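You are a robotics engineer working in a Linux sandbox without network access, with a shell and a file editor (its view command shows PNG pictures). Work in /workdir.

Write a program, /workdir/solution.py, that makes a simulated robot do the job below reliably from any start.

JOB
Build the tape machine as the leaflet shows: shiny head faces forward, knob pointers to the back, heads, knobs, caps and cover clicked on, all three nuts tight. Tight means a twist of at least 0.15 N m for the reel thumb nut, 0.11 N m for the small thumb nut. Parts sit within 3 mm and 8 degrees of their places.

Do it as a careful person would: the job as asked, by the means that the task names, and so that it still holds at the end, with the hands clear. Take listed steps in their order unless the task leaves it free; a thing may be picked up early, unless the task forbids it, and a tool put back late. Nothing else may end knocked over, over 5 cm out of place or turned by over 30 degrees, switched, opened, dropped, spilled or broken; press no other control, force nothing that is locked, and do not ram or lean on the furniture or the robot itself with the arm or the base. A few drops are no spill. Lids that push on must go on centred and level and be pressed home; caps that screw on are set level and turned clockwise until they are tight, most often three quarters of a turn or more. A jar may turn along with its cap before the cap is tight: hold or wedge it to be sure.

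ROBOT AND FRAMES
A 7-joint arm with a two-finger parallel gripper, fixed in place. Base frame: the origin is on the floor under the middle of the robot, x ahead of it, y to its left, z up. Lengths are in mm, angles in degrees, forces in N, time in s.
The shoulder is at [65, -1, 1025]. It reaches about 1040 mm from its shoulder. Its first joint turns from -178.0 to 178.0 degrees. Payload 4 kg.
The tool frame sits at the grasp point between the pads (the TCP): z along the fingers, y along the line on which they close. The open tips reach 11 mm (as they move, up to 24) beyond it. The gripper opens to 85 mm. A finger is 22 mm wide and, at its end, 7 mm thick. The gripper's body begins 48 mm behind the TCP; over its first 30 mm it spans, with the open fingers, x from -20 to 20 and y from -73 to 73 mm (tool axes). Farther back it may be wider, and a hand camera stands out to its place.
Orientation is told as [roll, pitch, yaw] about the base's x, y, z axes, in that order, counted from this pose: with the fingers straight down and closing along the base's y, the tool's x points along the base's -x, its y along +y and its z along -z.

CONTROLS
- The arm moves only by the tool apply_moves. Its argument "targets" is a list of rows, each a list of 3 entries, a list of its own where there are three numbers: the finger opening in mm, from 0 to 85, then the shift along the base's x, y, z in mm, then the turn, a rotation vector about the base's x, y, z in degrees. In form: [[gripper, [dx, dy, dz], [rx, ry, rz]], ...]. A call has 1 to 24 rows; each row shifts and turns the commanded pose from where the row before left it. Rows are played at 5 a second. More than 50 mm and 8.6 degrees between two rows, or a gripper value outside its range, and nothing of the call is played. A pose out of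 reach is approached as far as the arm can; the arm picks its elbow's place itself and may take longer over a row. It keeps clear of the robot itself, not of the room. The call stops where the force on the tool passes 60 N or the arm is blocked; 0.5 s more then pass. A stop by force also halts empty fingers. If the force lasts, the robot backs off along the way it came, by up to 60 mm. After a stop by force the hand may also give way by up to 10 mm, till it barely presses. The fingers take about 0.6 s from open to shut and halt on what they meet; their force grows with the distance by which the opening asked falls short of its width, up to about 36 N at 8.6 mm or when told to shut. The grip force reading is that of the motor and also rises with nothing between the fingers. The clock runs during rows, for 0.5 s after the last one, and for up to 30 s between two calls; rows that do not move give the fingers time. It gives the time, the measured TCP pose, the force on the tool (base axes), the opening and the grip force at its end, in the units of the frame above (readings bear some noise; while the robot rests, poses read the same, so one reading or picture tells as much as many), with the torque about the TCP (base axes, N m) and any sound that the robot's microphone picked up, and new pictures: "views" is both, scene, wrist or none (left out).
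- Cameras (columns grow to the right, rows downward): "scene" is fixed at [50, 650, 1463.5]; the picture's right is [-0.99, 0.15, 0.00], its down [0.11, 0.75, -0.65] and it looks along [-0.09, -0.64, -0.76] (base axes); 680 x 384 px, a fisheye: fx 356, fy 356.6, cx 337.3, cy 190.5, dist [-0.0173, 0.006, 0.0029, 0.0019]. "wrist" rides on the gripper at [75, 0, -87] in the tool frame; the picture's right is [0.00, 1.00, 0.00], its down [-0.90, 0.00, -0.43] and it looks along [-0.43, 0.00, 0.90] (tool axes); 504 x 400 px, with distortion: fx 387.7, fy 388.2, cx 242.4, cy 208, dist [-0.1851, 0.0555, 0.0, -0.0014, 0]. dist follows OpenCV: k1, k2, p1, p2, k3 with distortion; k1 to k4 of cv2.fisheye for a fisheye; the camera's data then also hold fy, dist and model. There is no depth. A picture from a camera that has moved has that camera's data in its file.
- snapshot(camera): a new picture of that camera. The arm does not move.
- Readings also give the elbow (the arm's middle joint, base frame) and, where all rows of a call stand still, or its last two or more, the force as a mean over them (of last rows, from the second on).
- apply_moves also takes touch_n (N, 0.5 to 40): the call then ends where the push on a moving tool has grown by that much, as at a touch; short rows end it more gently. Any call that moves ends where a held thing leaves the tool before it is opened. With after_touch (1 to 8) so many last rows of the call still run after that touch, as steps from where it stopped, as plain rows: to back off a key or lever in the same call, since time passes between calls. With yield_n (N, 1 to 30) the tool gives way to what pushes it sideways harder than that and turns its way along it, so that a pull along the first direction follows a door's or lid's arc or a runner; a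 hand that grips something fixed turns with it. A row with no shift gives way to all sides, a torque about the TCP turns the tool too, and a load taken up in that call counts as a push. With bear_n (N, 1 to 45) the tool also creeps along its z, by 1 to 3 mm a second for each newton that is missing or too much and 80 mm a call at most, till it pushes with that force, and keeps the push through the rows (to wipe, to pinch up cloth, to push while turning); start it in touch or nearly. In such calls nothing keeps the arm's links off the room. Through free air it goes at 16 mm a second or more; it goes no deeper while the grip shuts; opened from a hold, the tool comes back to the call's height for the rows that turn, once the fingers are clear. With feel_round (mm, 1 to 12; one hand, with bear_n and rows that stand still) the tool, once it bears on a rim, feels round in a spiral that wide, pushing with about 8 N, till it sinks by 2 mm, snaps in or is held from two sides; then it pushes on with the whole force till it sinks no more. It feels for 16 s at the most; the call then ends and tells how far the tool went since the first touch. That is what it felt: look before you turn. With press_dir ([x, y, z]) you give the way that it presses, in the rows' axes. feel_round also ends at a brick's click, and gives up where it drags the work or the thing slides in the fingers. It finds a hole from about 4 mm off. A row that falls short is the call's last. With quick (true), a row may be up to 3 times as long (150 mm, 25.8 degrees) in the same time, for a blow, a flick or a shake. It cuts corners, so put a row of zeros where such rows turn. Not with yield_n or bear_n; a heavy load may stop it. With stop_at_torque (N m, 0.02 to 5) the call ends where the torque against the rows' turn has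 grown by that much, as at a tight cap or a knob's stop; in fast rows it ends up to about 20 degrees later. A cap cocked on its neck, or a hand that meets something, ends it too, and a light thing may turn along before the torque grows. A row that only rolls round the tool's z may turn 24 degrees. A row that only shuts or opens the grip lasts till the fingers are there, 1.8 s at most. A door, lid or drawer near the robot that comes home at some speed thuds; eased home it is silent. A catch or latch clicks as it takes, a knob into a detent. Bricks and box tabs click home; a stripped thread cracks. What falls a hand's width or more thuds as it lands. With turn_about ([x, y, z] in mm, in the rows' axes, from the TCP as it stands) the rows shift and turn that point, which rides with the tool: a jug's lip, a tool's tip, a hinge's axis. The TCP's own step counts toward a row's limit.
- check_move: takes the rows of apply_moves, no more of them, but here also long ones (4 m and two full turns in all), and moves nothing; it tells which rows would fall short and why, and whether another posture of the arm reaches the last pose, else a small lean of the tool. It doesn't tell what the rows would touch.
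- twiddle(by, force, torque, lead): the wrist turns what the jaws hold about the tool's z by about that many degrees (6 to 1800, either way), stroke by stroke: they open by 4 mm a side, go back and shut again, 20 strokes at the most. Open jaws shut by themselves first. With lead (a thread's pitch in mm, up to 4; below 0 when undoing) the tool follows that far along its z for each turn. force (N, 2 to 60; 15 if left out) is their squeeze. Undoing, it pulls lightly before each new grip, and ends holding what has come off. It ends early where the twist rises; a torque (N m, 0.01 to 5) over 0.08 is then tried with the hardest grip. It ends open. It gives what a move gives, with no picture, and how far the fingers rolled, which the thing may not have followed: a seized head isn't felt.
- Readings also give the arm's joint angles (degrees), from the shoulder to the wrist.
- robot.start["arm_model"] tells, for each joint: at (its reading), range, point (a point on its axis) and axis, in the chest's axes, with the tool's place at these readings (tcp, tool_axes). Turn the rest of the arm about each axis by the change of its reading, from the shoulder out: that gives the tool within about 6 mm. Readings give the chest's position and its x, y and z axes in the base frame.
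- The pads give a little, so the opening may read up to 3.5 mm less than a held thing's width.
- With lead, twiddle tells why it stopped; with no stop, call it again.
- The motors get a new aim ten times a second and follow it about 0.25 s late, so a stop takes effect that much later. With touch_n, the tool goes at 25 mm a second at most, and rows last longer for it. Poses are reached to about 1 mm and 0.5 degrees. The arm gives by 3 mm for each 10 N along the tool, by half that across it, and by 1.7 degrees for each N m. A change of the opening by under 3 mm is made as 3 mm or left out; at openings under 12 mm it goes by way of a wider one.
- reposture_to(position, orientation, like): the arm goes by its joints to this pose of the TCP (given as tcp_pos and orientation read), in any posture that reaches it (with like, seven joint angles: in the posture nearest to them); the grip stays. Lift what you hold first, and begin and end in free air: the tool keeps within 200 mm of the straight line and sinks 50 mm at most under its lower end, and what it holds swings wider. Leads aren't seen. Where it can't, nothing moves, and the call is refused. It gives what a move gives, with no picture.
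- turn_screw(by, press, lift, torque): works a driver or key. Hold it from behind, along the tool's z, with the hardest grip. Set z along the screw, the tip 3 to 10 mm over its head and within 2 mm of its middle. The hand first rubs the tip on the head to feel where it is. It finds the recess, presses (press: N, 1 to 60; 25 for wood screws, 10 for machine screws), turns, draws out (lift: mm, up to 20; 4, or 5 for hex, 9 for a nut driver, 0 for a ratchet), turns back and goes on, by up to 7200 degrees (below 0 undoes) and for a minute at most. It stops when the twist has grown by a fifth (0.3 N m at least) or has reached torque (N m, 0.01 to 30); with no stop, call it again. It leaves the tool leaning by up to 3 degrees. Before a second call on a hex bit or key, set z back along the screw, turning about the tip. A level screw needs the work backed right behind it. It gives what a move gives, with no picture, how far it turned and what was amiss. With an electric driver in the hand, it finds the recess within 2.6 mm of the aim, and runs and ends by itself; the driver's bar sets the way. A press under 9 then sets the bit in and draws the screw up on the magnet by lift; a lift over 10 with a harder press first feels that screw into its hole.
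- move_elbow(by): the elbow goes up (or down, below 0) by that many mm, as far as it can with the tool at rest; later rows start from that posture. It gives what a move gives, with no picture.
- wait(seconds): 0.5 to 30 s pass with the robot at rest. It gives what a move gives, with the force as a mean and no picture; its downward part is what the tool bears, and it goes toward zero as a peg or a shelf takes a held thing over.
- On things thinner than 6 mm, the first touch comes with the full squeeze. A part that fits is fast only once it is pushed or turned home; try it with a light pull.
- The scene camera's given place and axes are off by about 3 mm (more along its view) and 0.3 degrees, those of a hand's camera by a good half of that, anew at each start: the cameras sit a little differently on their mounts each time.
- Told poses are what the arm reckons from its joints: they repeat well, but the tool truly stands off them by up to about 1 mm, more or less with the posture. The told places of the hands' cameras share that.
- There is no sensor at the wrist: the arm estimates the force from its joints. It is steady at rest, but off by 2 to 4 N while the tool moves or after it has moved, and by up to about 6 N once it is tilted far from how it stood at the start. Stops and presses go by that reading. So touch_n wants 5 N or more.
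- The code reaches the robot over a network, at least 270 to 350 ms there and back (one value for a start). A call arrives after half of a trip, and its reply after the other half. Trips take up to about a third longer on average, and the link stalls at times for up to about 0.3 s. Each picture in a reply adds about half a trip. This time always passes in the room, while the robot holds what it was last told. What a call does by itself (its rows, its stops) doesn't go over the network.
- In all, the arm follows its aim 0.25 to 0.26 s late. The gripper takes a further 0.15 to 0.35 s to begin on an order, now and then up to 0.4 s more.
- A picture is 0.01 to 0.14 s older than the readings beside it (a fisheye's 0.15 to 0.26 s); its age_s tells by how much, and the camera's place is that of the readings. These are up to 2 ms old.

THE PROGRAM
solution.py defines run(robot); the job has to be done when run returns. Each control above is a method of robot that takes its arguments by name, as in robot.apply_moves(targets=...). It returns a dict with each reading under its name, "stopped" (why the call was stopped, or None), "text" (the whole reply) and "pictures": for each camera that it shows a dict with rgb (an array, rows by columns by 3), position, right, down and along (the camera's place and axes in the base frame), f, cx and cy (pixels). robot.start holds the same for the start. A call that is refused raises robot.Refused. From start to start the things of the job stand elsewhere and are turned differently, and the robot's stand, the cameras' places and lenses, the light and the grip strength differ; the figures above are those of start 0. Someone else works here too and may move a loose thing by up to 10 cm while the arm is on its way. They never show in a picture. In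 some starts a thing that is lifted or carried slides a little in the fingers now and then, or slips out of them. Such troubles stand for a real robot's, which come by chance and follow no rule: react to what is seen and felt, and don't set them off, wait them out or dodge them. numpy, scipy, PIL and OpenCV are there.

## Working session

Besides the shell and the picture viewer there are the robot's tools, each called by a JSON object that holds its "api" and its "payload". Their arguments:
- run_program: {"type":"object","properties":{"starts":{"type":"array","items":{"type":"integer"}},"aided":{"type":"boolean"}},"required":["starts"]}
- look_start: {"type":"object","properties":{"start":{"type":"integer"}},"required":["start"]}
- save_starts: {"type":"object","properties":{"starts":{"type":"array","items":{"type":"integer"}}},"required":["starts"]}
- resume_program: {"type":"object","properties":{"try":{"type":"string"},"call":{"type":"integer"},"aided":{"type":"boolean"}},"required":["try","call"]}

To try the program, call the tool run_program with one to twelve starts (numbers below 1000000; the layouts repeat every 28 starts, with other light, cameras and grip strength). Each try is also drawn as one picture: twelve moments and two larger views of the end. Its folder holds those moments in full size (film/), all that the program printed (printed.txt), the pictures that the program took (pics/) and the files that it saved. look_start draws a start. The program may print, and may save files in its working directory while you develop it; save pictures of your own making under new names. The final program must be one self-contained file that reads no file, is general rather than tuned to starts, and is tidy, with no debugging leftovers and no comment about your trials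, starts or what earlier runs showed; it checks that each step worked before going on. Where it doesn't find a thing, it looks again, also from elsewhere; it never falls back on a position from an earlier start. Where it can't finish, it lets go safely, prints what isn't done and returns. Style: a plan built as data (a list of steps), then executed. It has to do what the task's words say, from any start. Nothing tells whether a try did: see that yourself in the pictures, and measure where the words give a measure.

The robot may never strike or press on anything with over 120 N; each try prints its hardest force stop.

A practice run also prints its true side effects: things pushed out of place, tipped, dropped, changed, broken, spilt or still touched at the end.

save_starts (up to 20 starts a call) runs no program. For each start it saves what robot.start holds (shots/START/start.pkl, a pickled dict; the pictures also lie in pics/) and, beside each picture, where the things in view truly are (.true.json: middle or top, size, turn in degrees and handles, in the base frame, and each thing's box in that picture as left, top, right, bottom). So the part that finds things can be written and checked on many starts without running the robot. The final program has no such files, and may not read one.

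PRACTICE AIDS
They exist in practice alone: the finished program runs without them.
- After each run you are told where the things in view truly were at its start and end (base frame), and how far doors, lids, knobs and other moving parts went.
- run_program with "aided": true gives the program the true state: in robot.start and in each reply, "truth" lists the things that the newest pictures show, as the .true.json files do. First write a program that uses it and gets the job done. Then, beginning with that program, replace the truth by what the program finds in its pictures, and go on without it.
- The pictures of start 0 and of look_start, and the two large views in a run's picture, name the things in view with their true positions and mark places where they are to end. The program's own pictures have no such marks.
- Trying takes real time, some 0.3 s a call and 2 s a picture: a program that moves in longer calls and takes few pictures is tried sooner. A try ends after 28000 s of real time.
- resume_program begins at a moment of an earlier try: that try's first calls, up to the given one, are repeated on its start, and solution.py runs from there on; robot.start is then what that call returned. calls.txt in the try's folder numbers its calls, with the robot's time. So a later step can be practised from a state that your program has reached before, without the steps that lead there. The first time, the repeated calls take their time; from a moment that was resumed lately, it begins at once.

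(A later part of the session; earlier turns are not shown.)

```bash
cd /workdir; cat src/30_view.py src/50_arm.py
```

```text
# ---------------------------------------------------------------- pictures

def tip_depth(opening):
    """How far the finger tips reach beyond the TCP; they swing on links."""
    return 24.0 - 0.92 * (57.15 - np.sqrt(57.15 ** 2 - (opening / 2 - 4.9) ** 2))


def finger_boxes(opening):
    """Both fingers as boxes in the hand's frame, each a pair of opposite corners."""
    y, z = opening / 2, -tip_depth(opening)
    left = np.array([[(-11, y, z), (11, y + 7.5, z + 14)],
                     [(-11, y, z + 14), (11, y + 15, z + 38)],
                     [(-19, y, z + 38), (19, y + 34, z + 56)],
                     [(-20, y, z + 56), (20, min(y + 50, 73), z + 80)]])
    return np.sort(np.vstack([left, left * (1, -1, 1)]), axis=1)


def sample(image, pixels):
    """The image's values at any array of pixel places; zero outside of it."""
    flat = pixels.reshape(-1, 2).astype(np.float32)
    rows = np.resize(flat, (-(-len(flat) // 1024), 1024, 2))
    values = cv2.remap(image, rows, None, cv2.INTER_LINEAR)
    return values.reshape(rows.size // 2, -1)[:len(flat)].reshape(pixels.shape[:-1] + image.shape[2:])


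def tones(rgb):
    logs = np.log(rgb + 4)
    return np.stack([logs[..., 0] - logs[..., 1], logs[..., 2] - logs[..., 1], logs.mean(-1)], -1)


def likeness(tone, paint):
    plain, sheen, spread = np.float32(paint)
    offset, way = (tone - plain) / spread, (sheen - plain) / spread
    offset -= np.clip(offset @ way / (way @ way), 0, 1)[..., None] * way
    return 1 / (1 + 0.25 * (offset * offset).sum(-1) ** 2)


def bench_tone(views):
    """The tone of the green bench top in today's light."""
    seen = np.vstack([tones(view.rgb)[view.clear > 0] for view in views])[::7]
    tone = np.array([-0.12, -0.31, 4.1])
    for reach in (0.17, 0.12, 0.08, 0.06):
        near = seen[length(seen[:, :2] - tone[:2]) < reach]
        tone = np.median(near, 0) if len(near) > 200 else tone
    return tone


class View:
    """A picture of the hand camera.

    `lens` is shared by all views and corrects the camera's told data: its place (3),
    its axes (3), its focal length, its centre (2) and its distortion.
    """

    def __init__(self, reply, lens):
        self.told = reply["pictures"]["wrist"]
        self.lens = lens
        self.hand = pose(*reply["tcp_pos"], *reply["orientation"][::-1])
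        u, _, v = np.linalg.svd([self.told[axis] for axis in ("right", "down", "along")])
        self.axes = u @ v
        self.rgb = cv2.GaussianBlur(np.asarray(self.told["rgb"], np.float32), (0, 0), 0.7)
        self.tone = None
        self.clear = np.zeros(self.rgb.shape[:2], np.float32)
        self.clear[4:-4, 4:-4] = 1
        fingers = [grid(*np.linspace(low - 1, high + 1, 4).T) for low, high in finger_boxes(reply["gripper_width"])]
        self.clear = self.without(carry(self.hand, points) for points in fingers).clear

    def without(self, bodies):
        """The view less what lies behind some convex bodies, each given by its points."""
        view = copy(self)
        view.clear = self.clear.copy()
        for points in bodies:
            pixels = self.project(points)
            pixels = pixels[pixels[:, 0] > -999]
            if len(pixels) > 2:
                cv2.fillConvexPoly(view.clear, cv2.convexHull(pixels.round().astype(np.int32)), 0)
        return view

    def balance(self, bench):
        """Takes the light's colour and its shadows out of the picture's tones."""
        tone = tones(self.rgb) - np.float32(bench)
        weight = ((length(tone[..., :2]) < 0.1) * self.clear)[..., None]
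        ground = np.zeros(3, np.float32)
        for blur in (61, 15):
            ground = ((cv2.blur(cv2.blur(tone * weight, (blur, blur)), (blur, blur)) + 0.02 * ground)
                      / (cv2.blur(cv2.blur(weight, (blur, blur)), (blur, blur))[..., None] + 0.02))
        self.tone = tone - ground * np.float32([0.5, 0.5, 1])
        return self

    def footprint(self, level):
        """The middle of what the picture shows at a level, and about how far that reaches."""
        distance = (self.eye[2] - level) / max(-self.axes[2, 2], 0.5)
        return (self.eye + distance * self.axes[2])[:2], 0.95 * distance

    @property
    def eye(self):
        return self.told["position"] + self.lens[:3] @ self.axes

    def project(self, points, lens=None):
        lens, told = self.lens if lens is None else lens, self.told
        axes = cv2.Rodrigues(np.radians(lens[3:6]))[0] @ self.axes
        local = (points - (told["position"] + lens[:3] @ self.axes)) @ axes.T
        depth = np.maximum(local[..., 2], 1e-3)
        x, y = local[..., 0] / depth, local[..., 1] / depth
        r2 = x * x + y * y
        k1, k2, p1, p2, k3 = told["dist"]
        bend = 1 + r2 * (k1 + lens[9] / 100 + r2 * (k2 + r2 * k3))
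        zoom = 1 + lens[6] / 100
        pixels = np.stack([
            (x * bend + 2 * p1 * x * y + p2 * (r2 + 2 * x * x)) * told["f"] * zoom + told["cx"] + lens[7],
            (y * bend + 2 * p2 * x * y + p1 * (r2 + 2 * y * y)) * told["fy"] * zoom + told["cy"] + lens[8]], -1)
        pixels[r2 > 2.5] = -1000
        return pixels

    def shows(self, points):
        return sample(self.clear, self.project(points)) > 0.99

    def trace(self, outline, frame, lens=None):
        """The outline's pixels and its outward normals in the picture."""
        pixels = self.project(carry(frame, outline[:, :3]), lens)
        along = self.project(carry(frame, outline[:, :3] + 0.1 * np.cross((0, 0, 1), outline[:, 3:6])), lens) - pixels
        normals = np.c_[-along[:, 1], along[:, 0]]
        return pixels, normals / (length(normals)[:, None] + 1e-9)

    def edges(self, outline, frame, reach, lens=None):
        """The edges within `reach` pixels of an outline: which points have one, where, and its normal."""
        pixels, normals = self.trace(outline, frame, lens)
        offsets = span(reach + 0.5, 0.1)
        across = pixels[:, None] + offsets[:, None] * normals[:, None]
        fall = -10 * gaussian_filter1d(sample(self.rgb, across), 5, axis=1, order=1, mode="nearest")
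        strength = contrast(fall, outline[:, None, 6:])
        best = strength.argmax(1)
        found = ((strength.max(1) > 4) & (np.abs(offsets[best]) < reach)
                 & (sample(self.clear, across).min(1) > 0.99))
        return found, across[np.arange(len(best)), best][found], normals[found]

    def match(self, outline, frame, shifts, blur=1.0):
        """For each level shift of an outline, how well edges lie along it (0 to 1)."""
        _, normals = self.trace(outline, frame)
        pixels = self.project(carry(frame, outline[:, :3]) + np.c_[shifts, np.zeros(len(shifts))][:, None])
        across, along = normals * blur, normals[:, ::-1] * (blur, -blur)
        inside, outside = sample(self.rgb, pixels - across), sample(self.rgb, pixels + across)
        clutter = length(sample(self.rgb, pixels - along) - sample(self.rgb, pixels + along))
        strength = np.maximum(contrast(inside - outside, outline[:, 6:]) - clutter, 0)
        strength /= strength + 6 + 0.04 * length(inside + outside)
        shown = sample(self.clear, pixels) > 0.99
        return (strength * shown).sum(1) / np.maximum(shown.sum(1), 0.6 * len(outline))

    def search(self, outline, frame, reach, step, turns=(0.0,)):
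        """The best match of an outline near a pose, and its score."""
        shifts = grid(span(reach, step), span(reach, step))
        blur = max(1.0, 0.7 * step * self.told["f"] / length(self.eye - place_of(frame)))
        scores = np.array([self.match(outline, frame @ pose(yaw=turn), shifts, blur) for turn in turns])
        turn, shift = np.unravel_index(scores.argmax(), scores.shape)
        return pose(*shifts[shift]) @ frame @ pose(yaw=turns[turn]), scores.max()

    def score(self, outline, frame):
        return self.match(outline, frame, np.zeros((1, 2)))[0]


def contrast(difference, tint):
    return np.where(tint.any(-1), (difference * tint).sum(-1), length(difference))


def misfit(view, points, edges, lens=None):
    """How far points lie off their edges, with stray edges counting little."""
    found, pixels, normals = edges
    error = ((view.project(points[found], lens) - pixels) * normals).sum(1) / 0.4
    return np.sign(error) * np.sqrt(np.log1p(error * error))


def refine(views, outline, frame, spread, reaches=(3.0, 2.0, 1.5)):
    """Draws an outline on to the edges in some views.

    `spread` tells how far each argument of pose() may be off; at zero it is held.
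    """
    spread = np.array(spread, float)
    change = np.zeros(len(spread))
    for reach in reaches:
        edges = [view.edges(outline, frame @ pose(*change * spread), reach) for view in views]

        def errors(trial):
            points = carry(frame @ pose(*trial * spread), outline[:, :3])
            return np.concatenate([misfit(view, points, e) for view, e in zip(views, edges)] + [trial])

        change = least_squares(errors, change, max_nfev=15).x
    return frame @ pose(*change * spread)


def calibrate(views, deck, lens):
    """Fits the lens (in place) and the deck's pose to views of the deck from all round."""
    lens_spread = np.array([2, 2, 2, 0.2, 0.2, 0.2, 1, 1.5, 1.5, 0.5])
    arm_spread = np.array([0.2, 0.2, 0.2, 0.03, 0.03, 0.03])

    def unpack(values):
        lenses = [values[4:14] + np.r_[slack * arm_spread, np.zeros(4)] for slack in values[14:].reshape(-1, 6)]
        return deck @ pose(*values[:4]), lenses

    values = np.r_[np.zeros(4), lens, np.zeros(6 * len(views))]
    for reach in (7.0, 4.0, 2.5, 1.5):
        frame, lenses = unpack(values)
        edges = [view.edges(DECK_OUTLINE, frame, reach, own) for view, own in zip(views, lenses)]

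        def errors(trial):
            frame, lenses = unpack(trial)
            points = carry(frame, DECK_OUTLINE[:, :3])
            priors = [[(frame[2, 3] - DECK_Z) / 0.3], trial[4:14] / lens_spread, trial[14:]]
            return np.concatenate([misfit(view, points, e, own) for view, e, own in zip(views, edges, lenses)]
                                  + priors)

        values = least_squares(errors, values, max_nfev=10).x
    lens[:] = values[4:14]
    return unpack(values)[0]


def paint_maps(views, paints, places):
    """For each paint, how well any of the views shows it at some places."""
    maps = np.zeros((len(paints), *places.shape[:-1]), np.float32)
    for view in views:
        pixels = view.project(places)
        tone, shown = sample(view.tone, pixels), sample(view.clear, pixels)
        maps = np.maximum(maps, [likeness(tone, paint) * shown for paint in paints])
    return maps


def scan(views, look, level, middle, reach, turns=(0.0,), ground=BARE, least=0.2):
    """The poses within reach of a middle where the views show a look, each with its score, best first."""
    patches = look.patches(ground)
    margin = int(max(length(points).max() for _, points, _ in patches) / look.step) + 1
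    axis = span(reach + margin * look.step, look.step)
    places = grid(axis + middle[0], axis + middle[1], [level + look.height]).reshape(len(axis), len(axis), 3)
    maps = paint_maps(views, [paint for paint, _, _ in patches], places)
    scores = np.ones((len(turns), *maps.shape[1:]), np.float32)
    for score, turn in zip(scores, turns):
        for shown, (_, points, floor) in zip(maps, patches):
            kernel = np.zeros((2 * margin + 1,) * 2, np.float32)
            cells = np.round(points @ pose(yaw=turn)[:2, :2].T / look.step).astype(int) + margin
            np.add.at(kernel, tuple(cells.T), 1 / len(points))
            score *= floor + (1 - floor) * cv2.filter2D(shown, -1, kernel, borderType=cv2.BORDER_CONSTANT)
    best = scores.max(0)
    peaks = np.argwhere((best > least) & (best == cv2.dilate(best, np.ones((margin | 1,) * 2))))
    found = [(pose(*places[i, j, :2], level, turns[scores[:, i, j].argmax()]), best[i, j]) for i, j in peaks]
    return sorted(found, key=lambda each: -each[1])


def resemblance(view, look, frame, ground=BARE):
    """How well a view shows a look at a pose."""
    score = 1.0
    for paint, points, floor in look.patches(ground):
        places = carry(frame, np.c_[points, np.full(len(points), look.height)])
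        score *= floor + (1 - floor) * paint_maps([view], [paint], places).mean()
    return score


def sharpen(view, kind, frame, turn=8.0):
    """A part's exact pose near a rough one, and how well its edges fit there."""
    if turn > 8 and kind.symmetry:
        frame, _ = view.search(kind.outline, frame, 6, 1.2, span(turn, 8))
    turns = span(min(8, 150 / kind.radius), 40 / kind.radius) if kind.symmetry else (0.0,)
    frame, _ = view.search(kind.outline, frame, 4 if kind.symmetry else 6, 0.8, turns)
    frame = refine([view], kind.outline, frame, (2, 2, 0, 5 * bool(kind.symmetry)), (2.0, 1.5))
    return frame, view.score(kind.outline, frame)


def spot(view, kind, level, ground=BARE):
    """The parts of a kind that stand at a level in a view: each one's pose and score."""
    look, oblong = kind.look, kind.symmetry == 180
    rough = scan([view], replace(look, marks=()) if kind.symmetry else look, level, *view.footprint(level),
                 np.arange(0, 180, 5.0) if oblong else (0.0,), ground)
    for frame, _ in rough[:kind.count + 3]:
        frame, edges = sharpen(view, kind, frame, 8 if oblong else 180)
        paint = resemblance(view, look, frame, ground)
        if edges > 0.42 and paint > 0.15:
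            yield frame, np.sqrt(paint) * edges ** 2


# ---------------------------------------------------------------- the arm

SHOULDER = np.array([60.0, 0.0, 1025.0])
WRIST = (0.0, 0.0, 309.5)
NEAREST, FARTHEST = 262.0, 716.0      # how far the wrist may be from the shoulder
BODY_BOXES = np.array([[(-38, -66, 62), (38, 66, 145)],        # gripper
                       [(-102, -26, 74), (-20, 26, 125)],      # hand camera
                       [(-85, -48, 135), (47, 48, 200)],       # flange
                       [(-47, -47, 200), (47, 47, 350)]], float)


class Trouble(Exception):
    """Something did not go as it should."""


def bearing(point):
    return np.degrees(np.arctan2(point[1] - SHOULDER[1], point[0] - SHOULDER[0]))


def distance_out(point):
    return length(point[:2] - SHOULDER[:2])


def around(radius, angle, z):
    return np.array([*(SHOULDER[:2] + radius * np.array([np.cos(np.radians(angle)), np.sin(np.radians(angle))])), z])


def stretch(hand):
    return length(carry(hand, WRIST) - SHOULDER)


def reachable(hand):
    return NEAREST <= stretch(hand) <= FARTHEST


def twist_of(hand):
    """The hand's turn against the arm; the last joint has its stops at 0 and 360."""
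    return (yaw_of(hand) - bearing(place_of(hand))) % 360


def eased(hand):
    """A pose in free air, leaned outward or inward as far as the arm needs to reach it."""
    outward = pose(*place_of(hand), bearing(place_of(hand)))
    way = -1 if stretch(hand) > FARTHEST else 1
    for lean in np.arange(0, 50, 0.5):
        leaned = outward @ pose(pitch=way * lean) @ inverse(outward) @ hand
        if reachable(leaned):
            break
    return leaned


def aimed(target, distance, yaw, pitch):
    """The hand's pose from which its camera has a point in the middle of its picture."""
    sight = carry(pose(yaw=yaw, pitch=pitch), np.array([-75, 0, 87]) + distance * np.array([0.43, 0, -0.903]))
    return pose(*(target - sight), yaw, pitch)


def clearance(hand, opening, obstacles, load=()):
    """The least distance of any obstacle point from the hand and its load's boxes; below 0 inside."""
    points = carry(inverse(hand), obstacles[length(obstacles[:, :2] - hand[:2, 3]) < 330])
    boxes = np.vstack([BODY_BOXES, finger_boxes(opening), *load])
    room = 4.0 * (np.arange(len(boxes)) < len(BODY_BOXES))
    headroom = min(30.0, hand[2, 3] + (BODY_BOXES * hand[2, :3]).min(1).sum(1).min() - BENCH_Z - 8)
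    points = points[(np.abs(points[:, :2]) < 130).all(1) & (points[:, 2] > -75)]
    if not len(points):
        return headroom
    beyond = np.maximum(boxes[:, None, 0] - points, points - boxes[:, None, 1])
    distances = length(np.maximum(beyond, 0)) + np.minimum(beyond.max(-1), 0)
    return min(headroom, (distances.min(1) - room).min())


class Arm:
    def __init__(self, robot):
        self.robot = robot
        self.reply = robot.start
        self.opening = min(85.0, self.width)
        self.lens = np.zeros(10)
        self.clicked = False     # whether the last catch to be heard took or let go
        self.load = None         # the part in the fingers, with its pose in the hand's frame
        self.left_at = None      # where the last part was when it left the fingers

    @property
    def hand(self):
        return pose(*self.reply["tcp_pos"], *self.reply["orientation"][::-1])

    @property
    def width(self):
        return self.reply["gripper_width"]

    @property
    def carried(self):
        return self.hand @ self.load.frame

    def unload(self):
        self.left_at, self.load = self.carried, None

    def call(self, control, **arguments):
        before = self.width
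        self.reply = getattr(self.robot, control)(**arguments)
        heard = str(self.reply.get("heard"))
        if "snap" in heard or "pop" in heard:
            self.clicked = heard.rfind("snap") > heard.rfind("pop")
        if self.load and (self.width < before - 4 or "left the tool" in str(self.reply["stopped"])):
            self.unload()
            raise Trouble("the part slipped out of the fingers")
        return self.reply

    def rows(self, poses, step):
        rows, last = [], self.hand
        for target in poses:
            shift, turn = place_of(target) - place_of(last), turn_between(last, target)
            count = int(max(length(shift) / step, length(turn) / 8.4)) + 1
            rows += [[float(self.opening), (shift / count).tolist(), (turn / count).tolist()]] * count
            last = target
        return rows

    def still(self, count):
        return [[float(self.opening), [0, 0, 0], [0, 0, 0]]] * count

    def move(self, *poses, step=48.0, rest=0, look=False, **options):
        """Goes straight through some poses; a stop ends the move."""
        rows = self.rows(poses, step) + self.still(rest + 2 * look)
        for first in range(0, len(rows), 24):
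            views = "wrist" if look and first + 24 >= len(rows) else "none"
            self.call("apply_moves", targets=rows[first:first + 24], views=views, **options)
            if self.reply["stopped"]:
                break
        return self.view() if look else self.reply

    def view(self):
        if "wrist" not in (self.reply.get("pictures") or {}):
            self.reply = {**self.reply, "pictures": self.robot.snapshot(camera="wrist")["pictures"]}
        return View(self.reply, self.lens)

    def set_fingers(self, opening, look=False):
        self.opening = float(np.clip(opening, 0, 85))
        self.call("apply_moves", targets=self.still(3), views="wrist" if look else "none")
        return self.view() if look else self.reply

    def bear(self, force, rows=4, **options):
        return self.call("apply_moves", targets=self.still(rows), bear_n=force, **options)

    def settle(self, target, tolerance=0.15):
        for _ in range(3):
            if length(place_of(self.hand) - place_of(target)) < tolerance:
                break
            self.move(target, rest=1)

    def contorted(self):
        return abs(wrap(self.reply["joint angles"][0] - bearing(carry(self.hand, WRIST)))) > 50

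    def unfold(self, height):
        """Brings the arm into its plain posture, the elbow up, in free air."""
        x, y, _ = place_of(self.hand)
        self.move(eased(pose(x, y, max(height, self.hand[2, 3]), yaw_of(self.hand))))
        angle = np.clip(bearing((x, y)), -80, 80)
        self.call("reposture_to", position=around(400, angle, height).tolist(),
                  orientation=[0, 0, wrap(angle + 180)], like=[angle, 15, 0, 80, 0, 85, 0])

    def polar(self, hand, twist):
        roll, pitch, _ = Rotation.from_matrix(hand[:3, :3]).as_euler("xyz", degrees=True)
        return np.array([distance_out(place_of(hand)), bearing(place_of(hand)), hand[2, 3], twist, pitch, roll])

    def route(self, goal, height, inner=None):
        """The poses on a way to a goal: up to a height, round the arm's foot, and down."""
        def whole(hand):
            return Rotation.from_matrix(hand[:3, :3]).as_euler("xyz", degrees=True)[2] - bearing(place_of(hand))

        joint = self.reply["joint angles"][6] + 180
        start = self.polar(self.hand, joint + wrap(whole(self.hand) - joint))
        end = self.polar(goal, whole(goal) % 360)
        stations = np.array([start, start, start, end, end, end])
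        stations[1:-1, 2] = np.maximum(stations[1:-1, 2], height)
        if inner:
            stations[2:4, 0] = np.minimum(stations[2:4, 0], inner)
        poses = []
        for a, b in zip(stations, stations[1:]):
            shift, change = b - a, np.abs(b - a)
            far = length([change[0], change[2], np.radians(change[1]) * max(a[0], b[0])])
            count = int(np.ceil(max(far / 46, length([shift[1] + shift[3], shift[4], shift[5]]) / 8) - 1e-3))
            for radius, angle, z, twist, pitch, roll in np.linspace(a, b, count + 1)[1:]:
                poses.append(eased(pose(*around(radius, angle, z), angle + twist, pitch, roll)))
        return poses[:-1] + [goal]
```

```bash
cd /workdir; cat src/60_bench.py src/70_scout.py
```

```text
# ---------------------------------------------------------------- what stands on the bench

LEAFLET_HALF, LEAFLET_DEPTH, LEAFLET_HEIGHT = 212.0, 193.0, 266.0
LEAFLET_LEAN = 135.0     # how far its top lies behind its foot, which is its frame's x axis
LEAFLET_FACE, LEAFLET_PROP = (
    np.array([(x, foot + (LEAFLET_LEAN - foot) * share, LEAFLET_HEIGHT * share)
              for x, share in grid(span(LEAFLET_HALF, 13.25), np.linspace(0, 1, 22))]) for foot in (0, LEAFLET_DEPTH))
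LEAFLET_LOOK = Look(0, 5.0, (CREAM, patch(205, 0, 5, y=6)), patch(210, 5, 10, y=-15),
                    [(CREAM, grid([-203, -198, 198, 203], [5, 10])), (BARE, grid([-225, -220, 220, 225], [0, 10]))])

CHASSIS_TOP = rectangle(-162, 162, -112, 112, 2, step=5.0)[:, :3]
CHASSIS_POINTS = np.vstack(
    [CHASSIS_TOP - (0, 0, depth) for depth in (0, 17, 34, 52)]
    + [circle(radius, z, x=x, y=y, count=6)[:, :3] for x, y, radius, height in POSTS
       for z in np.arange(height, 0, -10)])
BENCH_PLACES = grid(span(800, 10), span(800, 10), [BENCH_Z]).reshape(161, 161, 3)
NEAR = 330.0     # from this distance on, a view tells like parts apart


@dataclass(eq=False)
class Part:
    kind: Kind
    frame: np.ndarray
    score: float = 1.0
    view: View = None    # the view that showed it from close by

    def points(self):
        return carry(self.frame, self.kind.body())

    def covers(self, point, margin=0.0):
        local = np.abs(carry(inverse(self.frame), point)[:2])
        if self.kind.flats:
            return (local < np.array(self.kind.size[:2]) / 2 + margin).all()
        return length(local) < self.kind.radius + margin

    def overlaps(self, other):
        return any(a.covers(place_of(b.frame), 0.6 * b.kind.size[1] / 2) for a, b in ((self, other), (other, self)))


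def distinct(parts):
    kept = []
    for part in sorted(parts, key=lambda each: -each.score):
        if not any(part.overlaps(other) for other in kept):
            kept.append(part)
    return kept


def find_deck(views):
    """The deck's pose if the views show it, or None."""
    for frame, _ in scan(views, DECK_LOOK, DECK_Z, (380, 0), 600, np.arange(0, 360, 4.0), least=0.12)[:1]:
        view = max(views, key=lambda each: each.shows(carry(frame, DECK_OUTLINE[:, :3])).sum())
        frame, _ = view.search(DECK_OUTLINE, frame, 12, 1.5, span(4, 0.7))
        frame = refine([view], DECK_OUTLINE, frame, (3, 3, 0, 1))
        if view.score(DECK_OUTLINE, frame) > 0.33:
            return frame
    return None


@dataclass
class Bench:
    deck: np.ndarray = None
    leaflet: np.ndarray = None
    bare: np.ndarray = None      # for each of BENCH_PLACES, whether the top was seen there
    loose: list = field(default_factory=list)
    built: list = field(default_factory=list)

    def seat(self, step):
        return self.deck @ pose(*step.seat)

    def mounted(self):
        return [Part(step.kind, self.seat(step)) for step in self.built]

    def obstacles(self, but=None):
        clouds = [part.points() for part in self.loose + self.mounted() if part is not but]
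        for frame, points in ((self.deck, CHASSIS_POINTS), (self.leaflet, LEAFLET_FACE), (self.leaflet, LEAFLET_PROP)):
            if frame is not None:
                clouds.append(carry(frame, points))
        return np.vstack(clouds + [np.zeros((0, 3))])

    def top_in(self, view):
        """The view less the machine and the leaflet."""
        bodies = [carry(self.deck, CHASSIS_TOP)] + [part.points() for part in self.mounted()]
        return view.without(bodies + ([] if self.leaflet is None else [carry(self.leaflet, LEAFLET_FACE)]))

    def over_deck(self, point):
        return (np.abs(carry(inverse(self.deck), point)[:2]) < (162, 112)).all()

    def map_out(self, views):
        """Finds the leaflet and the bare top in the views of a survey."""
        self.leaflet = None
        tops = [self.top_in(view) for view in views]
        for frame, _ in scan(tops, LEAFLET_LOOK, BENCH_Z, self.deck[:2, 3], 650, np.arange(0, 360, 2.0), least=0.45)[:1]:
            self.leaflet = frame
        self.bare = paint_maps([self.top_in(view) for view in views], [BARE], BENCH_PLACES)[0] > 0.5

    def observe(self, view):
        """Brings the list of loose parts up to what a view shows."""
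        def near(frame):
            return length(view.eye - place_of(frame)) < NEAR

        top = self.top_in(view)
        found = [Part(kind, frame, score, view if near(frame) else None)
                 for kind in KINDS for frame, score in spot(top, kind, BENCH_Z) if not self.over_deck(place_of(frame))]
        kept = [part for part in self.loose if not (near(part.frame) and top.shows(part.points()).all())]
        self.loose = distinct(kept + found)

    def bears(self, points):
        """Whether there is bench under all of some points."""
        top = cv2.morphologyEx(self.bare.astype(np.uint8), cv2.MORPH_CLOSE, np.ones((13, 13)))
        return sample(top, (points[:, 1::-1] - BENCH_PLACES[0, 0, :2]) / 10).all()

    def free_spots(self, radius):
        """Places on the bare top, within easy reach, where nothing lies within a radius."""
        cells = int(radius / 10) + 1
        disc = cv2.getStructuringElement(cv2.MORPH_ELLIPSE, (2 * cells + 1,) * 2)
        bare = cv2.morphologyEx(self.bare.astype(np.uint8), cv2.MORPH_CLOSE, np.ones((3, 3)))
        places = BENCH_PLACES[cv2.erode(bare, disc) > 0]
        out = length(places[:, :2] - SHOULDER[:2])
        places = places[(out > 340) & (out < 660) & (places[:, 0] > SHOULDER[0])]
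        return places[KDTree(self.obstacles()[:, :2]).query(places[:, :2])[0] > radius]


# ---------------------------------------------------------------- getting about and looking

SURVEY_HEIGHT = 1075.0
WAYS = ((895.0, None), (935.0, None), (895.0, 420.0), (SURVEY_HEIGHT + 20, None))    # height, and how far in
# A survey's stations: how far out they look, their bearing from the machine's, and the hand's twist and pitch.
SURVEY = ([(390, angle, 20, 12) for angle in (-51, -17, 17, 51)]
          + [(690, angle, 180, 33) for angle in (52, 26, 0, -26, -52)])
# The views that the camera is calibrated with: twist, pitch, distance and the point on the deck.
DECK_VIEWS = ((120, 0, 260, (-50, -30)), (50, 0, 300, (0, -20)), (90, 15, 240, (40, -40)),
              (180, -10, 280, (0, -20)), (250, 0, 200, (10, -60)), (310, 0, 300, (0, -20)))


class Scout:
    """Takes the hand about the bench and keeps track of what stands on it."""

    def __init__(self, robot):
        self.arm = Arm(robot)
        self.bench = Bench()
        self.tone = None

    def load_boxes(self):
        if self.arm.load is None:
            return ()
        points = self.arm.load.points()
        return [[(points.min(0), points.max(0))]]

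    def way_to(self, goal):
        """The clearest route to a pose, and its clearance."""
        if self.arm.contorted():
            self.arm.unfold(SURVEY_HEIGHT + 25)
        obstacles, ways = self.bench.obstacles(), []
        for height, inner in WAYS:
            route = self.arm.route(goal, height if self.bench.deck is not None else SURVEY_HEIGHT, inner)
            room = min(clearance(hand, self.arm.opening, obstacles, self.load_boxes()) for hand in route)
            ways.append((route, room))
            if room > 12:
                break
        return max(ways, key=lambda way: way[1])

    def go(self, goal, look=False, route=None):
        if route is None:
            route, room = self.way_to(goal)
            if room < 0:
                raise Trouble("there is no clear way")
        self.arm.move(*route, look=look)
        if self.arm.reply["stopped"] or length(place_of(self.arm.hand) - place_of(goal)) > 6:
            raise Trouble("the arm did not get where it was going")

    def look(self, goal, route=None):
        self.go(goal, True, route)
        return self.view()

    def view(self):
        view = self.arm.view()
        view = view.without([] if self.arm.load is None else [carry(view.hand, self.arm.load.points())])
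        return view.balance(bench_tone([view]) if self.tone is None else self.tone)

    def look_down(self, radius, angle, twist, pitch):
        """A view from high above a place on the bench."""
        angle = np.clip(angle, -95, 95)
        goal = eased(aimed(around(radius, angle, BENCH_Z), 455, angle + twist, pitch))
        self.arm.move(*self.arm.route(goal, SURVEY_HEIGHT), look=True)
        return self.view()

    def find_machine(self):
        """Looks round, from the nearest side on, till the deck shows."""
        here, views = bearing(place_of(self.arm.hand)), []
        angles = sorted((-60, -30, 0, 30, 60), key=lambda angle: abs(angle - 0.7 * here))
        for radius, twist, pitch, angle in [(*ring, angle) for ring in ((470, 20, 3), (640, 180, 30)) for angle in angles]:
            views.append(self.look_down(radius, angle, twist, pitch))
            deck = find_deck(views[-3:])
            if deck is not None:
                self.bench.deck = deck
                return
        raise Trouble("the chassis is nowhere to be seen")

    def survey(self, further=0.0, aside=0.0):
        """Views of the whole bench."""
        middle = bearing(place_of(self.bench.deck)) + aside
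        return [self.look_down(radius + further, middle + angle, *turn) for radius, angle, *turn in SURVEY]

    def calibrate(self, wide_views):
        bench = self.bench
        edges = carry(bench.deck, DECK_OUTLINE[:, :3])
        views = [max(wide_views, key=lambda view: view.shows(edges).sum())]
        for twist, pitch, distance, point in DECK_VIEWS:
            yaw = bearing(place_of(bench.deck)) + twist
            goal = eased(aimed(carry(bench.deck, (*point, 0)), distance, yaw, pitch))
            route, room = self.way_to(goal)
            if room > 12:
                views.append(self.look(goal, route))
        bench.deck = calibrate(views, bench.deck, self.arm.lens)
        if np.median([view.score(DECK_OUTLINE, bench.deck) for view in views]) < 0.35:
            raise Trouble("the deck's edges do not fit the pictures")

    def take_stock(self):
        """Finds the machine, the leaflet and the parts, and calibrates the hand camera."""
        self.arm.opening = 85.0
        self.arm.unfold(SURVEY_HEIGHT + 25)
        self.find_machine()
        views = self.survey()
        self.tone = bench_tone(views)
        views = [view.balance(self.tone) for view in views]
        self.bench.map_out(views)
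        self.calibrate(views)
        self.bench.map_out(views)
        for view in views:
            self.bench.observe(view)
```

```bash
cd /workdir; cat src/80_build.py; cat dev/rec.py dev/e8.py; cat mk.sh
```

```text
# ---------------------------------------------------------------- handling the parts

PLAY = 8.0     # how much wider than a part the fingers open


@dataclass
class Grip:
    hand: np.ndarray     # the hand's pose in the part's frame
    width: float
    skew: float = 0.0    # how far the closing fingers turn the part

    @property
    def opening(self):
        return self.width * (1 + 0.8 * abs(np.sin(np.radians(self.skew)))) + PLAY

    def on(self, part):
        return part.frame @ pose(y=part.kind.middle, yaw=self.skew) @ pose(y=-part.kind.middle) @ self.hand


def grip_choices(kind):
    """The ways to grip a kind: straight from above, leaned, and askew, off its middle or rolled as well."""
    def grips(step, leans, rolls=(0,), skews=(0,), shifts=(0,)):
        return [Grip(pose(x=shift) @ kind.hold(turn, lean, roll), kind.width(turn), skew)
                for turn in kind.flats or range(0, 360, step) for lean, roll, skew, shift in grid(leans, rolls, skews, shifts)]

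    leans = span(48, 6)
    odd = {"shifts": span(56, 28)} if kind.symmetry == 180 else {"skews": span(24, 12)} if kind.flats else {}
    rolls = [roll for roll in span(12, 6) if not roll or (kind.width() + 11) * abs(roll) / 57 < kind.wall - 5]
    return grips(10, [0]), grips(15, leans), grips(30, leans, rolls, **odd)


def hover_over(hand, kind):
    return raised(hand, 50 + kind.radius)


def unease(hand, opening, obstacles):
    """How ill it suits the arm to come down into a pose; infinite if it cannot."""
    twist = abs(twist_of(hand) - 180)
    if twist > 160 or not (reachable(hand) and reachable(raised(hand, 60))):
        return np.inf
    room = min(clearance(raised(hand, height), opening, obstacles) for height in (0, 12, 30, 60))
    lean = np.degrees(np.arccos(min(1.0, hand[2, 2])))
    return np.inf if room < 1.5 else max(0, twist - 60) / 25 + lean / 8 - min(room, 10)


def level(hand):
    return pose(*place_of(hand), yaw_of(hand))


class Builder(Scout):
    def seating(self, step, seat, grip, obstacles):
        """Of the turns in which a part fits its seat, the easiest for a grip: its unease and the part's pose."""
        frames = [seat @ pose(yaw=turn) for turn in range(0, 360, step.kind.symmetry or 10)]
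        return min(((unease(frame @ grip.hand, grip.opening, obstacles), frame) for frame in frames),
                   key=lambda each: each[0])

    def choose_grip(self, part, step):
        """The best grip on a part, and whether that will also do to mount it."""
        obstacles, seat = self.bench.obstacles(part), self.bench.seat(step)

        def taking(grip):
            hand = grip.on(part)
            return (unease(hand, grip.opening, obstacles) + abs(grip.skew) / 12
                    + abs(wrap(yaw_of(hand) - yaw_of(self.arm.hand))) / 300)

        def mounting(grip):
            return taking(grip) + (self.seating(step, seat, grip, obstacles)[0] if part.kind.symmetry else 0)

        choices = grip_choices(part.kind)
        for grips, cost in [(choices[0], mounting)] + [(grips, taking) for grips in choices]:
            costs = [cost(grip) for grip in grips]
            if min(costs) < np.inf:
                return grips[np.argmin(costs)], cost is mounting
        return None, False

    def choose_drag(self, part):
        """Where the shut fingertips can bear on a part, and a way that takes it to where it can be gripped."""
        kind, obstacles = part.kind, self.bench.obstacles(part)
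        grips, others = sum(grip_choices(kind)[:2], [])[::1 if kind.flats else 7], KDTree(obstacles)
        top = carry(part.frame, (0, kind.middle, kind.height))
        hands = [pose(*top, yaw) @ pose(pitch=lean) @ pose(-11 * np.sign(lean), 0, tip_depth(0))
                 for yaw, lean in grid(span(170, 20), span(45, 15))]
        hands = sorted((hand for hand in hands if unease(hand, 0, obstacles) < np.inf),
                       key=lambda hand: unease(hand, 0, obstacles))
        for way in sorted(grid(span(160, 20), span(160, 20), [0]), key=length):
            stages = [pose(*way * share) for share in (0.25, 0.5, 0.75, 1)]
            points = np.vstack([carry(stage, part.points()) for stage in stages])
            if not self.bench.bears(points) or others.query(points)[0].min() < min(8, others.query(part.points())[0].min()):
                continue
            moved = Part(kind, stages[-1] @ part.frame)
            if any(unease(grip.on(moved), grip.opening + 8, obstacles) < 5 for grip in grips):
                for hand in hands:
                    if all(unease(stage @ hand, 0, obstacles) < np.inf for stage in stages):
                        return hand, way
        raise Trouble(f"there is no room to grip the {kind.name}")

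    def drag(self, part, hand, way):
        arm = self.arm
        arm.set_fingers(0)
        arm.move(raised(hand, 30), raised(hand, 10))
        arm.move(raised(hand, -3), step=2, touch_n=6)
        arm.move(pose(*way) @ arm.hand, step=5, bear_n=8, press_dir=[0, 0, -1])
        part.frame = pose(*way) @ part.frame
        arm.move(raised(arm.hand, 45))

    def look_over(self, point, distance):
        """Looks at a point from straight above, and notes the parts that show."""
        goals = [eased(aimed(point, distance, bearing(point) + twist, 12)) for twist in (180, 120, 240)]
        goal, route, room = max(((goal, *self.way_to(goal)) for goal in goals), key=lambda way: min(way[2], 12))
        if room > 0:
            self.bench.observe(self.look(goal, route))

    def seek(self, kind, last):
        """Looks ever wider for a kind that is not where it was thought to be."""
        bench = self.bench

        def searches():
            if last is not None:
                yield self.look_over(last, 310)
            for part in sorted(bench.loose, key=lambda part: abs(part.kind.radius - kind.radius)):
                if part in bench.loose and part.view is None and abs(part.kind.radius - kind.radius) < 3:
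                    yield self.look_over(place_of(part.frame), 230)
            for further, aside in ((0, 0), (60, 13), (-60, -13)):
                yield [bench.observe(view) for view in self.survey(further, aside)]

        self.arm.opening = 85.0
        for _ in searches():
            if any(part.kind is kind for part in bench.loose):
                return
        raise Trouble(f"no {kind.name} is to be seen")

    def fetch(self, step):
        """Takes up a part for a step; one that lies awkwardly is first moved to a better place."""
        kind, bench, arm = step.kind, self.bench, self.arm
        view = last = None
        for _ in range(14):
            if not any(part.kind is kind for part in bench.loose):
                self.seek(kind, last)
            part = max((part for part in bench.loose if part.kind is kind),
                       key=lambda part: part.score + (view is not None and part.view is view))
            last = place_of(part.frame)
            grip, straight = self.choose_grip(part, step)
            hand, way = (grip.on(part), None) if grip else self.choose_drag(part)
            hover = hover_over(hand, kind)
            arm.opening = grip.opening if grip else 40.0
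            if (view is None or part.view is not view or gap(hover, arm.hand) > 25
                    or length(turn_between(hover, arm.hand)) > 25):
                view = self.look(hover)
                bench.loose.remove(part)
                bench.observe(view)
                continue
            if grip:
                self.take(part, grip)
                if straight:
                    return
                self.put_down(step)
            else:
                self.drag(part, hand, way)
            view = None
        raise Trouble(f"the {kind.name} could not be taken up")

    def refit(self, view, kind, frame, reaches=(5.0, 3.0, 2.0, 1.5)):
        frame = refine([view], kind.outline, frame, (2, 2, 0, 5 * bool(kind.symmetry)), reaches)
        return frame, view.score(kind.outline, frame)

    def take(self, part, grip):
        arm, kind = self.arm, part.kind
        hand = grip.on(part)
        arm.move(raised(hand, 45))
        arm.move(raised(hand, 3), step=10, touch_n=10)
        if arm.reply["stopped"]:
            raise Trouble("something is in the way of the fingers")
        arm.move(hand, look=True)
        frame, edges = self.refit(self.view(), kind, part.frame)
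        self.note('low', place_of(frame) - place_of(part.frame), edges)
        if edges < 0.3:
            raise Trouble(f"the {kind.name} is no longer there")
        arm.settle(grip.on(Part(kind, frame)), 0.8)
        arm.set_fingers(0)
        if not -4 < arm.width - grip.width < 3:
            arm.set_fingers(grip.opening)
            raise Trouble(f"the fingers did not close on the {kind.name}")
        # The fingers centre the part between them and square it, if it has flats.
        seen, held = inverse(arm.hand) @ frame, inverse(grip.hand)
        if not kind.flats:
            held = held @ pose(yaw=yaw_of(inverse(held) @ seen))
        held[[0, 2], 3] = seen[[0, 2], 3]
        self.bench.loose.remove(part)
        arm.load = Part(kind, held)
        self.note('held', place_of(held), place_of(seen)[1], arm.width)
        arm.move(raised(arm.hand, 25), step=13)

    @property
    def grip(self):
        return Grip(inverse(self.arm.load.frame), self.arm.width)

    def let_go(self):
        self.arm.unload()
        self.arm.set_fingers(self.arm.width + PLAY)

    def check_load(self):
        """Measures in a picture how far the load has slid down in the fingers."""
        arm, outline = self.arm, self.arm.load.kind.outline
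        view, slides = arm.view(), np.arange(-1, 12, 0.25)
        scores = np.array([view.score(outline, raised(arm.carried, -slide)) for slide in slides])
        slide = slides[(scores + 0.1 * (slides == 0)).argmax()]
        frame = raised(arm.carried, -slide)
        fitted, edges = self.refit(view, arm.load.kind, frame, (2.0, 1.5))
        self.note('slide', slide, slides[scores.argmax()], scores[4], scores.max(), 'fit', place_of(inverse(arm.hand) @ fitted) - place_of(inverse(arm.hand) @ frame), wrap(yaw_of(fitted) - yaw_of(frame)), edges)
        arm.load.frame = inverse(arm.hand) @ frame
        if edges < 0.25:
            raise Trouble("the part has shifted in the fingers")

    def put_down(self, step):
        """Sets the load on a free spot from which it can be taken straight to its seat."""
        arm, bench, kind, grip = self.arm, self.bench, self.arm.load.kind, self.grip
        obstacles, here = bench.obstacles(), arm.carried
        fitting = [each for each in grip_choices(kind)[0]
                   if not kind.symmetry or self.seating(step, bench.seat(step), each, obstacles)[0] < np.inf]
        spots = np.vstack([sorted(bench.free_spots(kind.radius + room), key=lambda p: length(p - place_of(here)))[:300:10]
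                           or np.zeros((0, 3)) for room in (55, 35, 20)])
        for spot_, turn in ((spot_, turn) for spot_ in spots for turn in (0, 30, -30, 60, -60, 90, -90)):
            frame = pose(*spot_, yaw_of(here) + bearing(spot_) - bearing(place_of(here)) + turn)
            if (unease(frame @ grip.hand, grip.opening, obstacles) < 0
                    and any(unease(frame @ each.hand, each.opening, obstacles) < 0 for each in fitting)):
                break
        else:
            raise Trouble("there is no free spot on the bench")
        hand = frame @ grip.hand
        self.go(raised(hand, 35))
        arm.move(raised(hand, 12))
        arm.move(raised(hand, -5), step=2, touch_n=6)
        self.let_go()
        bench.loose.append(Part(kind, frame))
        arm.move(raised(arm.hand, 45))

    # ------------------------------------------------------------ mounting

    def sight_deck(self, view):
        """The deck's pose as a view has it, which also takes out the arm's own error there."""
        view = view.without(part.points() for part in self.bench.mounted())
        deck = refine([view], DECK_OUTLINE, self.bench.deck, (1, 1, 0, 0.2))
        shown = view.shows(carry(deck, DECK_OUTLINE[:, :3]))
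        self.note('deck', place_of(deck) - place_of(self.bench.deck), shown.sum(), view.score(DECK_OUTLINE[shown], deck))
        return deck

    def bring(self, step):
        """Carries the load over its seat; gives the seat as it is seen from there."""
        arm, bench = self.arm, self.bench
        cost, frame = self.seating(step, bench.seat(step), self.grip, bench.obstacles())
        turn = inverse(bench.seat(step)) @ frame
        self.go(level(raised(frame @ self.grip.hand, step.rise + 40)), look=True)
        self.check_load()
        return self.sight_deck(self.view()) @ pose(*step.seat) @ turn

    def insert(self, step, seat):
        """Lowers the load on to its post, feeling for the hole where it catches."""
        arm = self.arm
        enough = 2.5 if step.kind.fit == "loose" else step.rise - 2.0

        def is_on():
            if arm.carried[2, 3] - seat[2, 3] > enough:
                self.check_load()
            self.note('at', place_of(inverse(pose(*place_of(seat), yaw_of(arm.hand))) @ arm.carried), wrap(yaw_of(arm.carried) - yaw_of(seat)))
            return arm.carried[2, 3] - seat[2, 3] < enough and gap(arm.carried, seat) < 3

        for _ in range(2):
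            hand = level(seat @ self.grip.hand)
            hand = pose(*(place_of(seat) - place_of(hand @ arm.load.frame))) @ hand
            arm.move(raised(hand, step.rise + 15))
            arm.move(raised(hand, step.rise + 5), step=4)
            for _ in range(3):
                arm.move(raised(hand, -4), step=2.5, touch_n=6)
                arm.bear(10)
                if is_on():
                    return
                arm.bear(12, feel_round=3)
                self.note('felt')
                if is_on():
                    return
                if gap(arm.carried, seat) > 3:
                    break
                hand = pose(*arm.hand[:2, 3], hand[2, 3], yaw_of(hand))
            arm.move(level(raised(arm.hand, seat[2, 3] + step.rise + 20 - arm.carried[2, 3])), step=10)
        raise Trouble(f"the {step.kind.name} does not go on")

    def press(self, top, forces):
        """Presses on a point with shut fingertips, ever harder till it clicks; gives how high it then stands."""
        arm = self.arm
        hand = pose(*top, yaw_of(arm.hand)) @ pose(z=tip_depth(0))
        arm.move(pose(*arm.hand[:2, 3], hand[2, 3] + 22, yaw_of(hand)))
        arm.set_fingers(0)
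        arm.move(raised(hand, 22), raised(hand, 9))
        arm.move(raised(hand, -4), step=2, touch_n=6)
        for force in forces:
            arm.bear(force, 6)
            if arm.clicked:
                break
        arm.bear(6, 5)
        height = arm.hand[2, 3] - hand[2, 3]
        self.note('press', height, arm.clicked)
        arm.move(raised(arm.hand, 24))
        return height

    def click_on(self, step, seat):
        arm = self.arm
        for force in (16, 24):
            if not arm.clicked:
                arm.bear(force, 6)
        self.note('in grip', arm.clicked, place_of(inverse(seat) @ arm.carried))
        arm.bear(2, 6)
        self.let_go()
        top = carry(seat, (0, 0, step.kind.height))
        if self.press(top, (8,) if arm.clicked else (24, 34, 45)) > 1.5:
            raise Trouble(f"the {step.kind.name} does not go home")

    def screw_on(self, step, seat):
        arm, kind = self.arm, step.kind
        arm.bear(4)
        arm.unload()
        for _ in range(5):
            arm.call("twiddle", by=1800, lead=1.0, torque=1.4 * kind.torque, force=20)
            arm.opening = kind.width() + PLAY
            if arm.reply["stopped"]:
                break
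        tight = "twist" in str(arm.reply["stopped"])
        if self.press(carry(seat, (0, 0, kind.height)), ()) > 1.5 or not tight:
            raise Trouble(f"the {kind.name} is not tight")

    def sits_right(self, step, seat):
        kind = step.kind
        self.arm.opening = max(self.arm.opening, min(85.0, kind.size[1] + PLAY))
        self.arm.move(level(pose(*seat[:2, 3], seat[2, 3] + step.rise + kind.height + 50, yaw_of(self.arm.hand))), look=True)
        frame, edges = sharpen(self.view(), kind, seat)
        self.note('result', place_of(inverse(seat) @ frame), wrap(yaw_of(frame) - yaw_of(seat)), edges)
        return edges > 0.38 and gap(frame, seat) < 2.5 and abs(wrap(yaw_of(frame) - yaw_of(seat))) < 7

    def mount(self, step):
        arm = self.arm
        self.fetch(step)
        seat = self.bring(step)
        arm.clicked = False
        self.insert(step, seat)
        if step.kind.fit == "click":
            self.click_on(step, seat)
        elif step.kind.fit == "screw":
            self.screw_on(step, seat)
        else:
            arm.bear(2, 6)
            self.let_go()
        if not self.sits_right(step, seat):
            raise Trouble(f"the {step.kind.name} does not sit right")
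        self.bench.built.append(step)

# ---- dev only
import pickle, time, os, traceback
np.set_printoptions(suppress=True,precision=2,linewidth=200)
class Rec:
    def __init__(s,robot,verbose=False):
        s.r=robot; s.start=robot.start; s.Refused=robot.Refused; s.n=0; s.truth={}; s.verbose=verbose
        s.f=open('calls.log','w'); s.p=open('replies.pkl','wb'); s.keep('start',{},robot.start)
    def keep(s,name,kw,r):
        for t in r.get('truth',[]) or []: s.truth[(t['name'],tuple(t['centre']))]=t
        q=dict(r); q['pictures']={k:{**v,'rgb':cv2.imencode('.jpg',np.ascontiguousarray(v['rgb']),[1,97,cv2.IMWRITE_JPEG_SAMPLING_FACTOR,cv2.IMWRITE_JPEG_SAMPLING_FACTOR_444])[1]} for k,v in (r.get('pictures') or {}).items() if k=='wrist'}
        pickle.dump((s.n,name,kw,q),s.p); s.p.flush()
        k={a:b for a,b in kw.items() if a not in('targets','views')}
        if 'targets' in kw: k['d']=np.round(np.sum([t[1] for t in kw['targets']],0),1).tolist(); k['g']=round(kw['targets'][-1][0],1); k['n']=len(kw['targets'])
        known=('t:','tcp_pos','orientation','force:','mean force','torque:','gripper_width','finger_force','joint angles','elbow','chest','joints allow','pictures','stops so far')
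        ex=' | '.join(l for l in r.get('text','').split('\n') if l and not l.startswith(known))
        line=f"{s.n} t{r.get('t')} {name.replace('apply_moves','mv')} {k} -> {r.get('tcp_pos')} {r.get('orientation')} F{r.get('force')} w{r.get('gripper_width')} ff{r.get('finger_force')} {'PIC ' if q['pictures'] else ''}{ex}".replace("'",'').replace(', ',',')
        s.f.write(line+'\n'); s.f.flush()
        if s.verbose: print(line)
    def note(s,*a): s.f.write('## '+' '.join(map(str,a))+'\n'); s.f.flush()
    def __getattr__(s,name):
        def f(**kw):
            r=getattr(s.r,name)(**kw); s.n+=1; s.keep(name,kw,r); return r
        return f
def save_state(S,rb,name='state.pkl'):
    B=S.bench
    pickle.dump(dict(lens=S.arm.lens,tone=S.tone,deck=B.deck,leaflet=B.leaflet,bare=B.bare,loose=[(p.kind.name,p.frame,p.score) for p in B.loose],built=len(B.built),call=rb.n,truth=list(rb.truth.values())),open(name,'wb'))
def truth_of(S,kind,near):
    c=[t for t in S.arm.reply.get('truth') or [] if t['name']==kind.name]
    return min(c,key=lambda t:length(np.array(t['centre'][:2])-near[:2])) if c else None
def run(robot):
    rb=Rec(robot); S=Builder(rb); Builder.note=lambda s,*a: rb.note(*[round(float(x),2) if isinstance(x,(float,np.floating)) else x for x in a])
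    S.take_stock(); save_state(S,rb); A=S.arm
    for i,step in enumerate(PLAN):
        rb.note(step); save_state(S,rb,f'state{i}.pkl')
        for attempt in range(3):
            A.left_at=None
            try: S.mount(step); break
            except Trouble as e:
                print(step,'call',rb.n,e); rb.note('TROUBLE',rb.n,e)
                try:
                    A.move(raised(A.hand,50))
                    if A.load: S.put_down(step); continue
                except Trouble as e: print('   then',e); rb.note('TROUBLE',rb.n,e)
                if A.load: A.bear(2); S.let_go()
                if A.left_at is None: continue
                A.opening=85; p=place_of(A.left_at).copy(); print('   left at',p,carry(inverse(S.bench.deck),p)); p[2]=DECK_Z if S.bench.over_deck(p) else BENCH_Z
                save_state(S,rb,f'drop{rb.n}.pkl'); n0=rb.n; t=None
                for tw,pitch,d in ((180,12,310),(90,0,230),(180,0,230),(270,0,230),(20,0,230)):
                    try: S.look(eased(aimed(p,d,bearing(p)+tw,pitch)))
                    except Trouble: continue
                    t=truth_of(S,step.kind,p) or t
                    if t: p=np.array(t['centre'])
                if t: print('   lies',{k:t.get(k) for k in('centre','yaw','tilt')},carry(inverse(S.bench.deck),p)); rb.note('LIES',n0,rb.n,t)
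                if not(t and t.get('tilt',0)<5 and t['centre'][2]<760): print('   skipped'); break
                S.look_over(p,260)
    A.move(raised(A.hand,120),look=True)
    print('cpu',round(time.process_time()),'built',len(S.bench.built))
#!/bin/bash
# ./mk.sh [dev files...] : src + dev files -> solution.py
cd /workdir; cat src/*.py "$@" > solution.py; python3 -m py_compile solution.py
python3 /workdir/tools/chk.py
```

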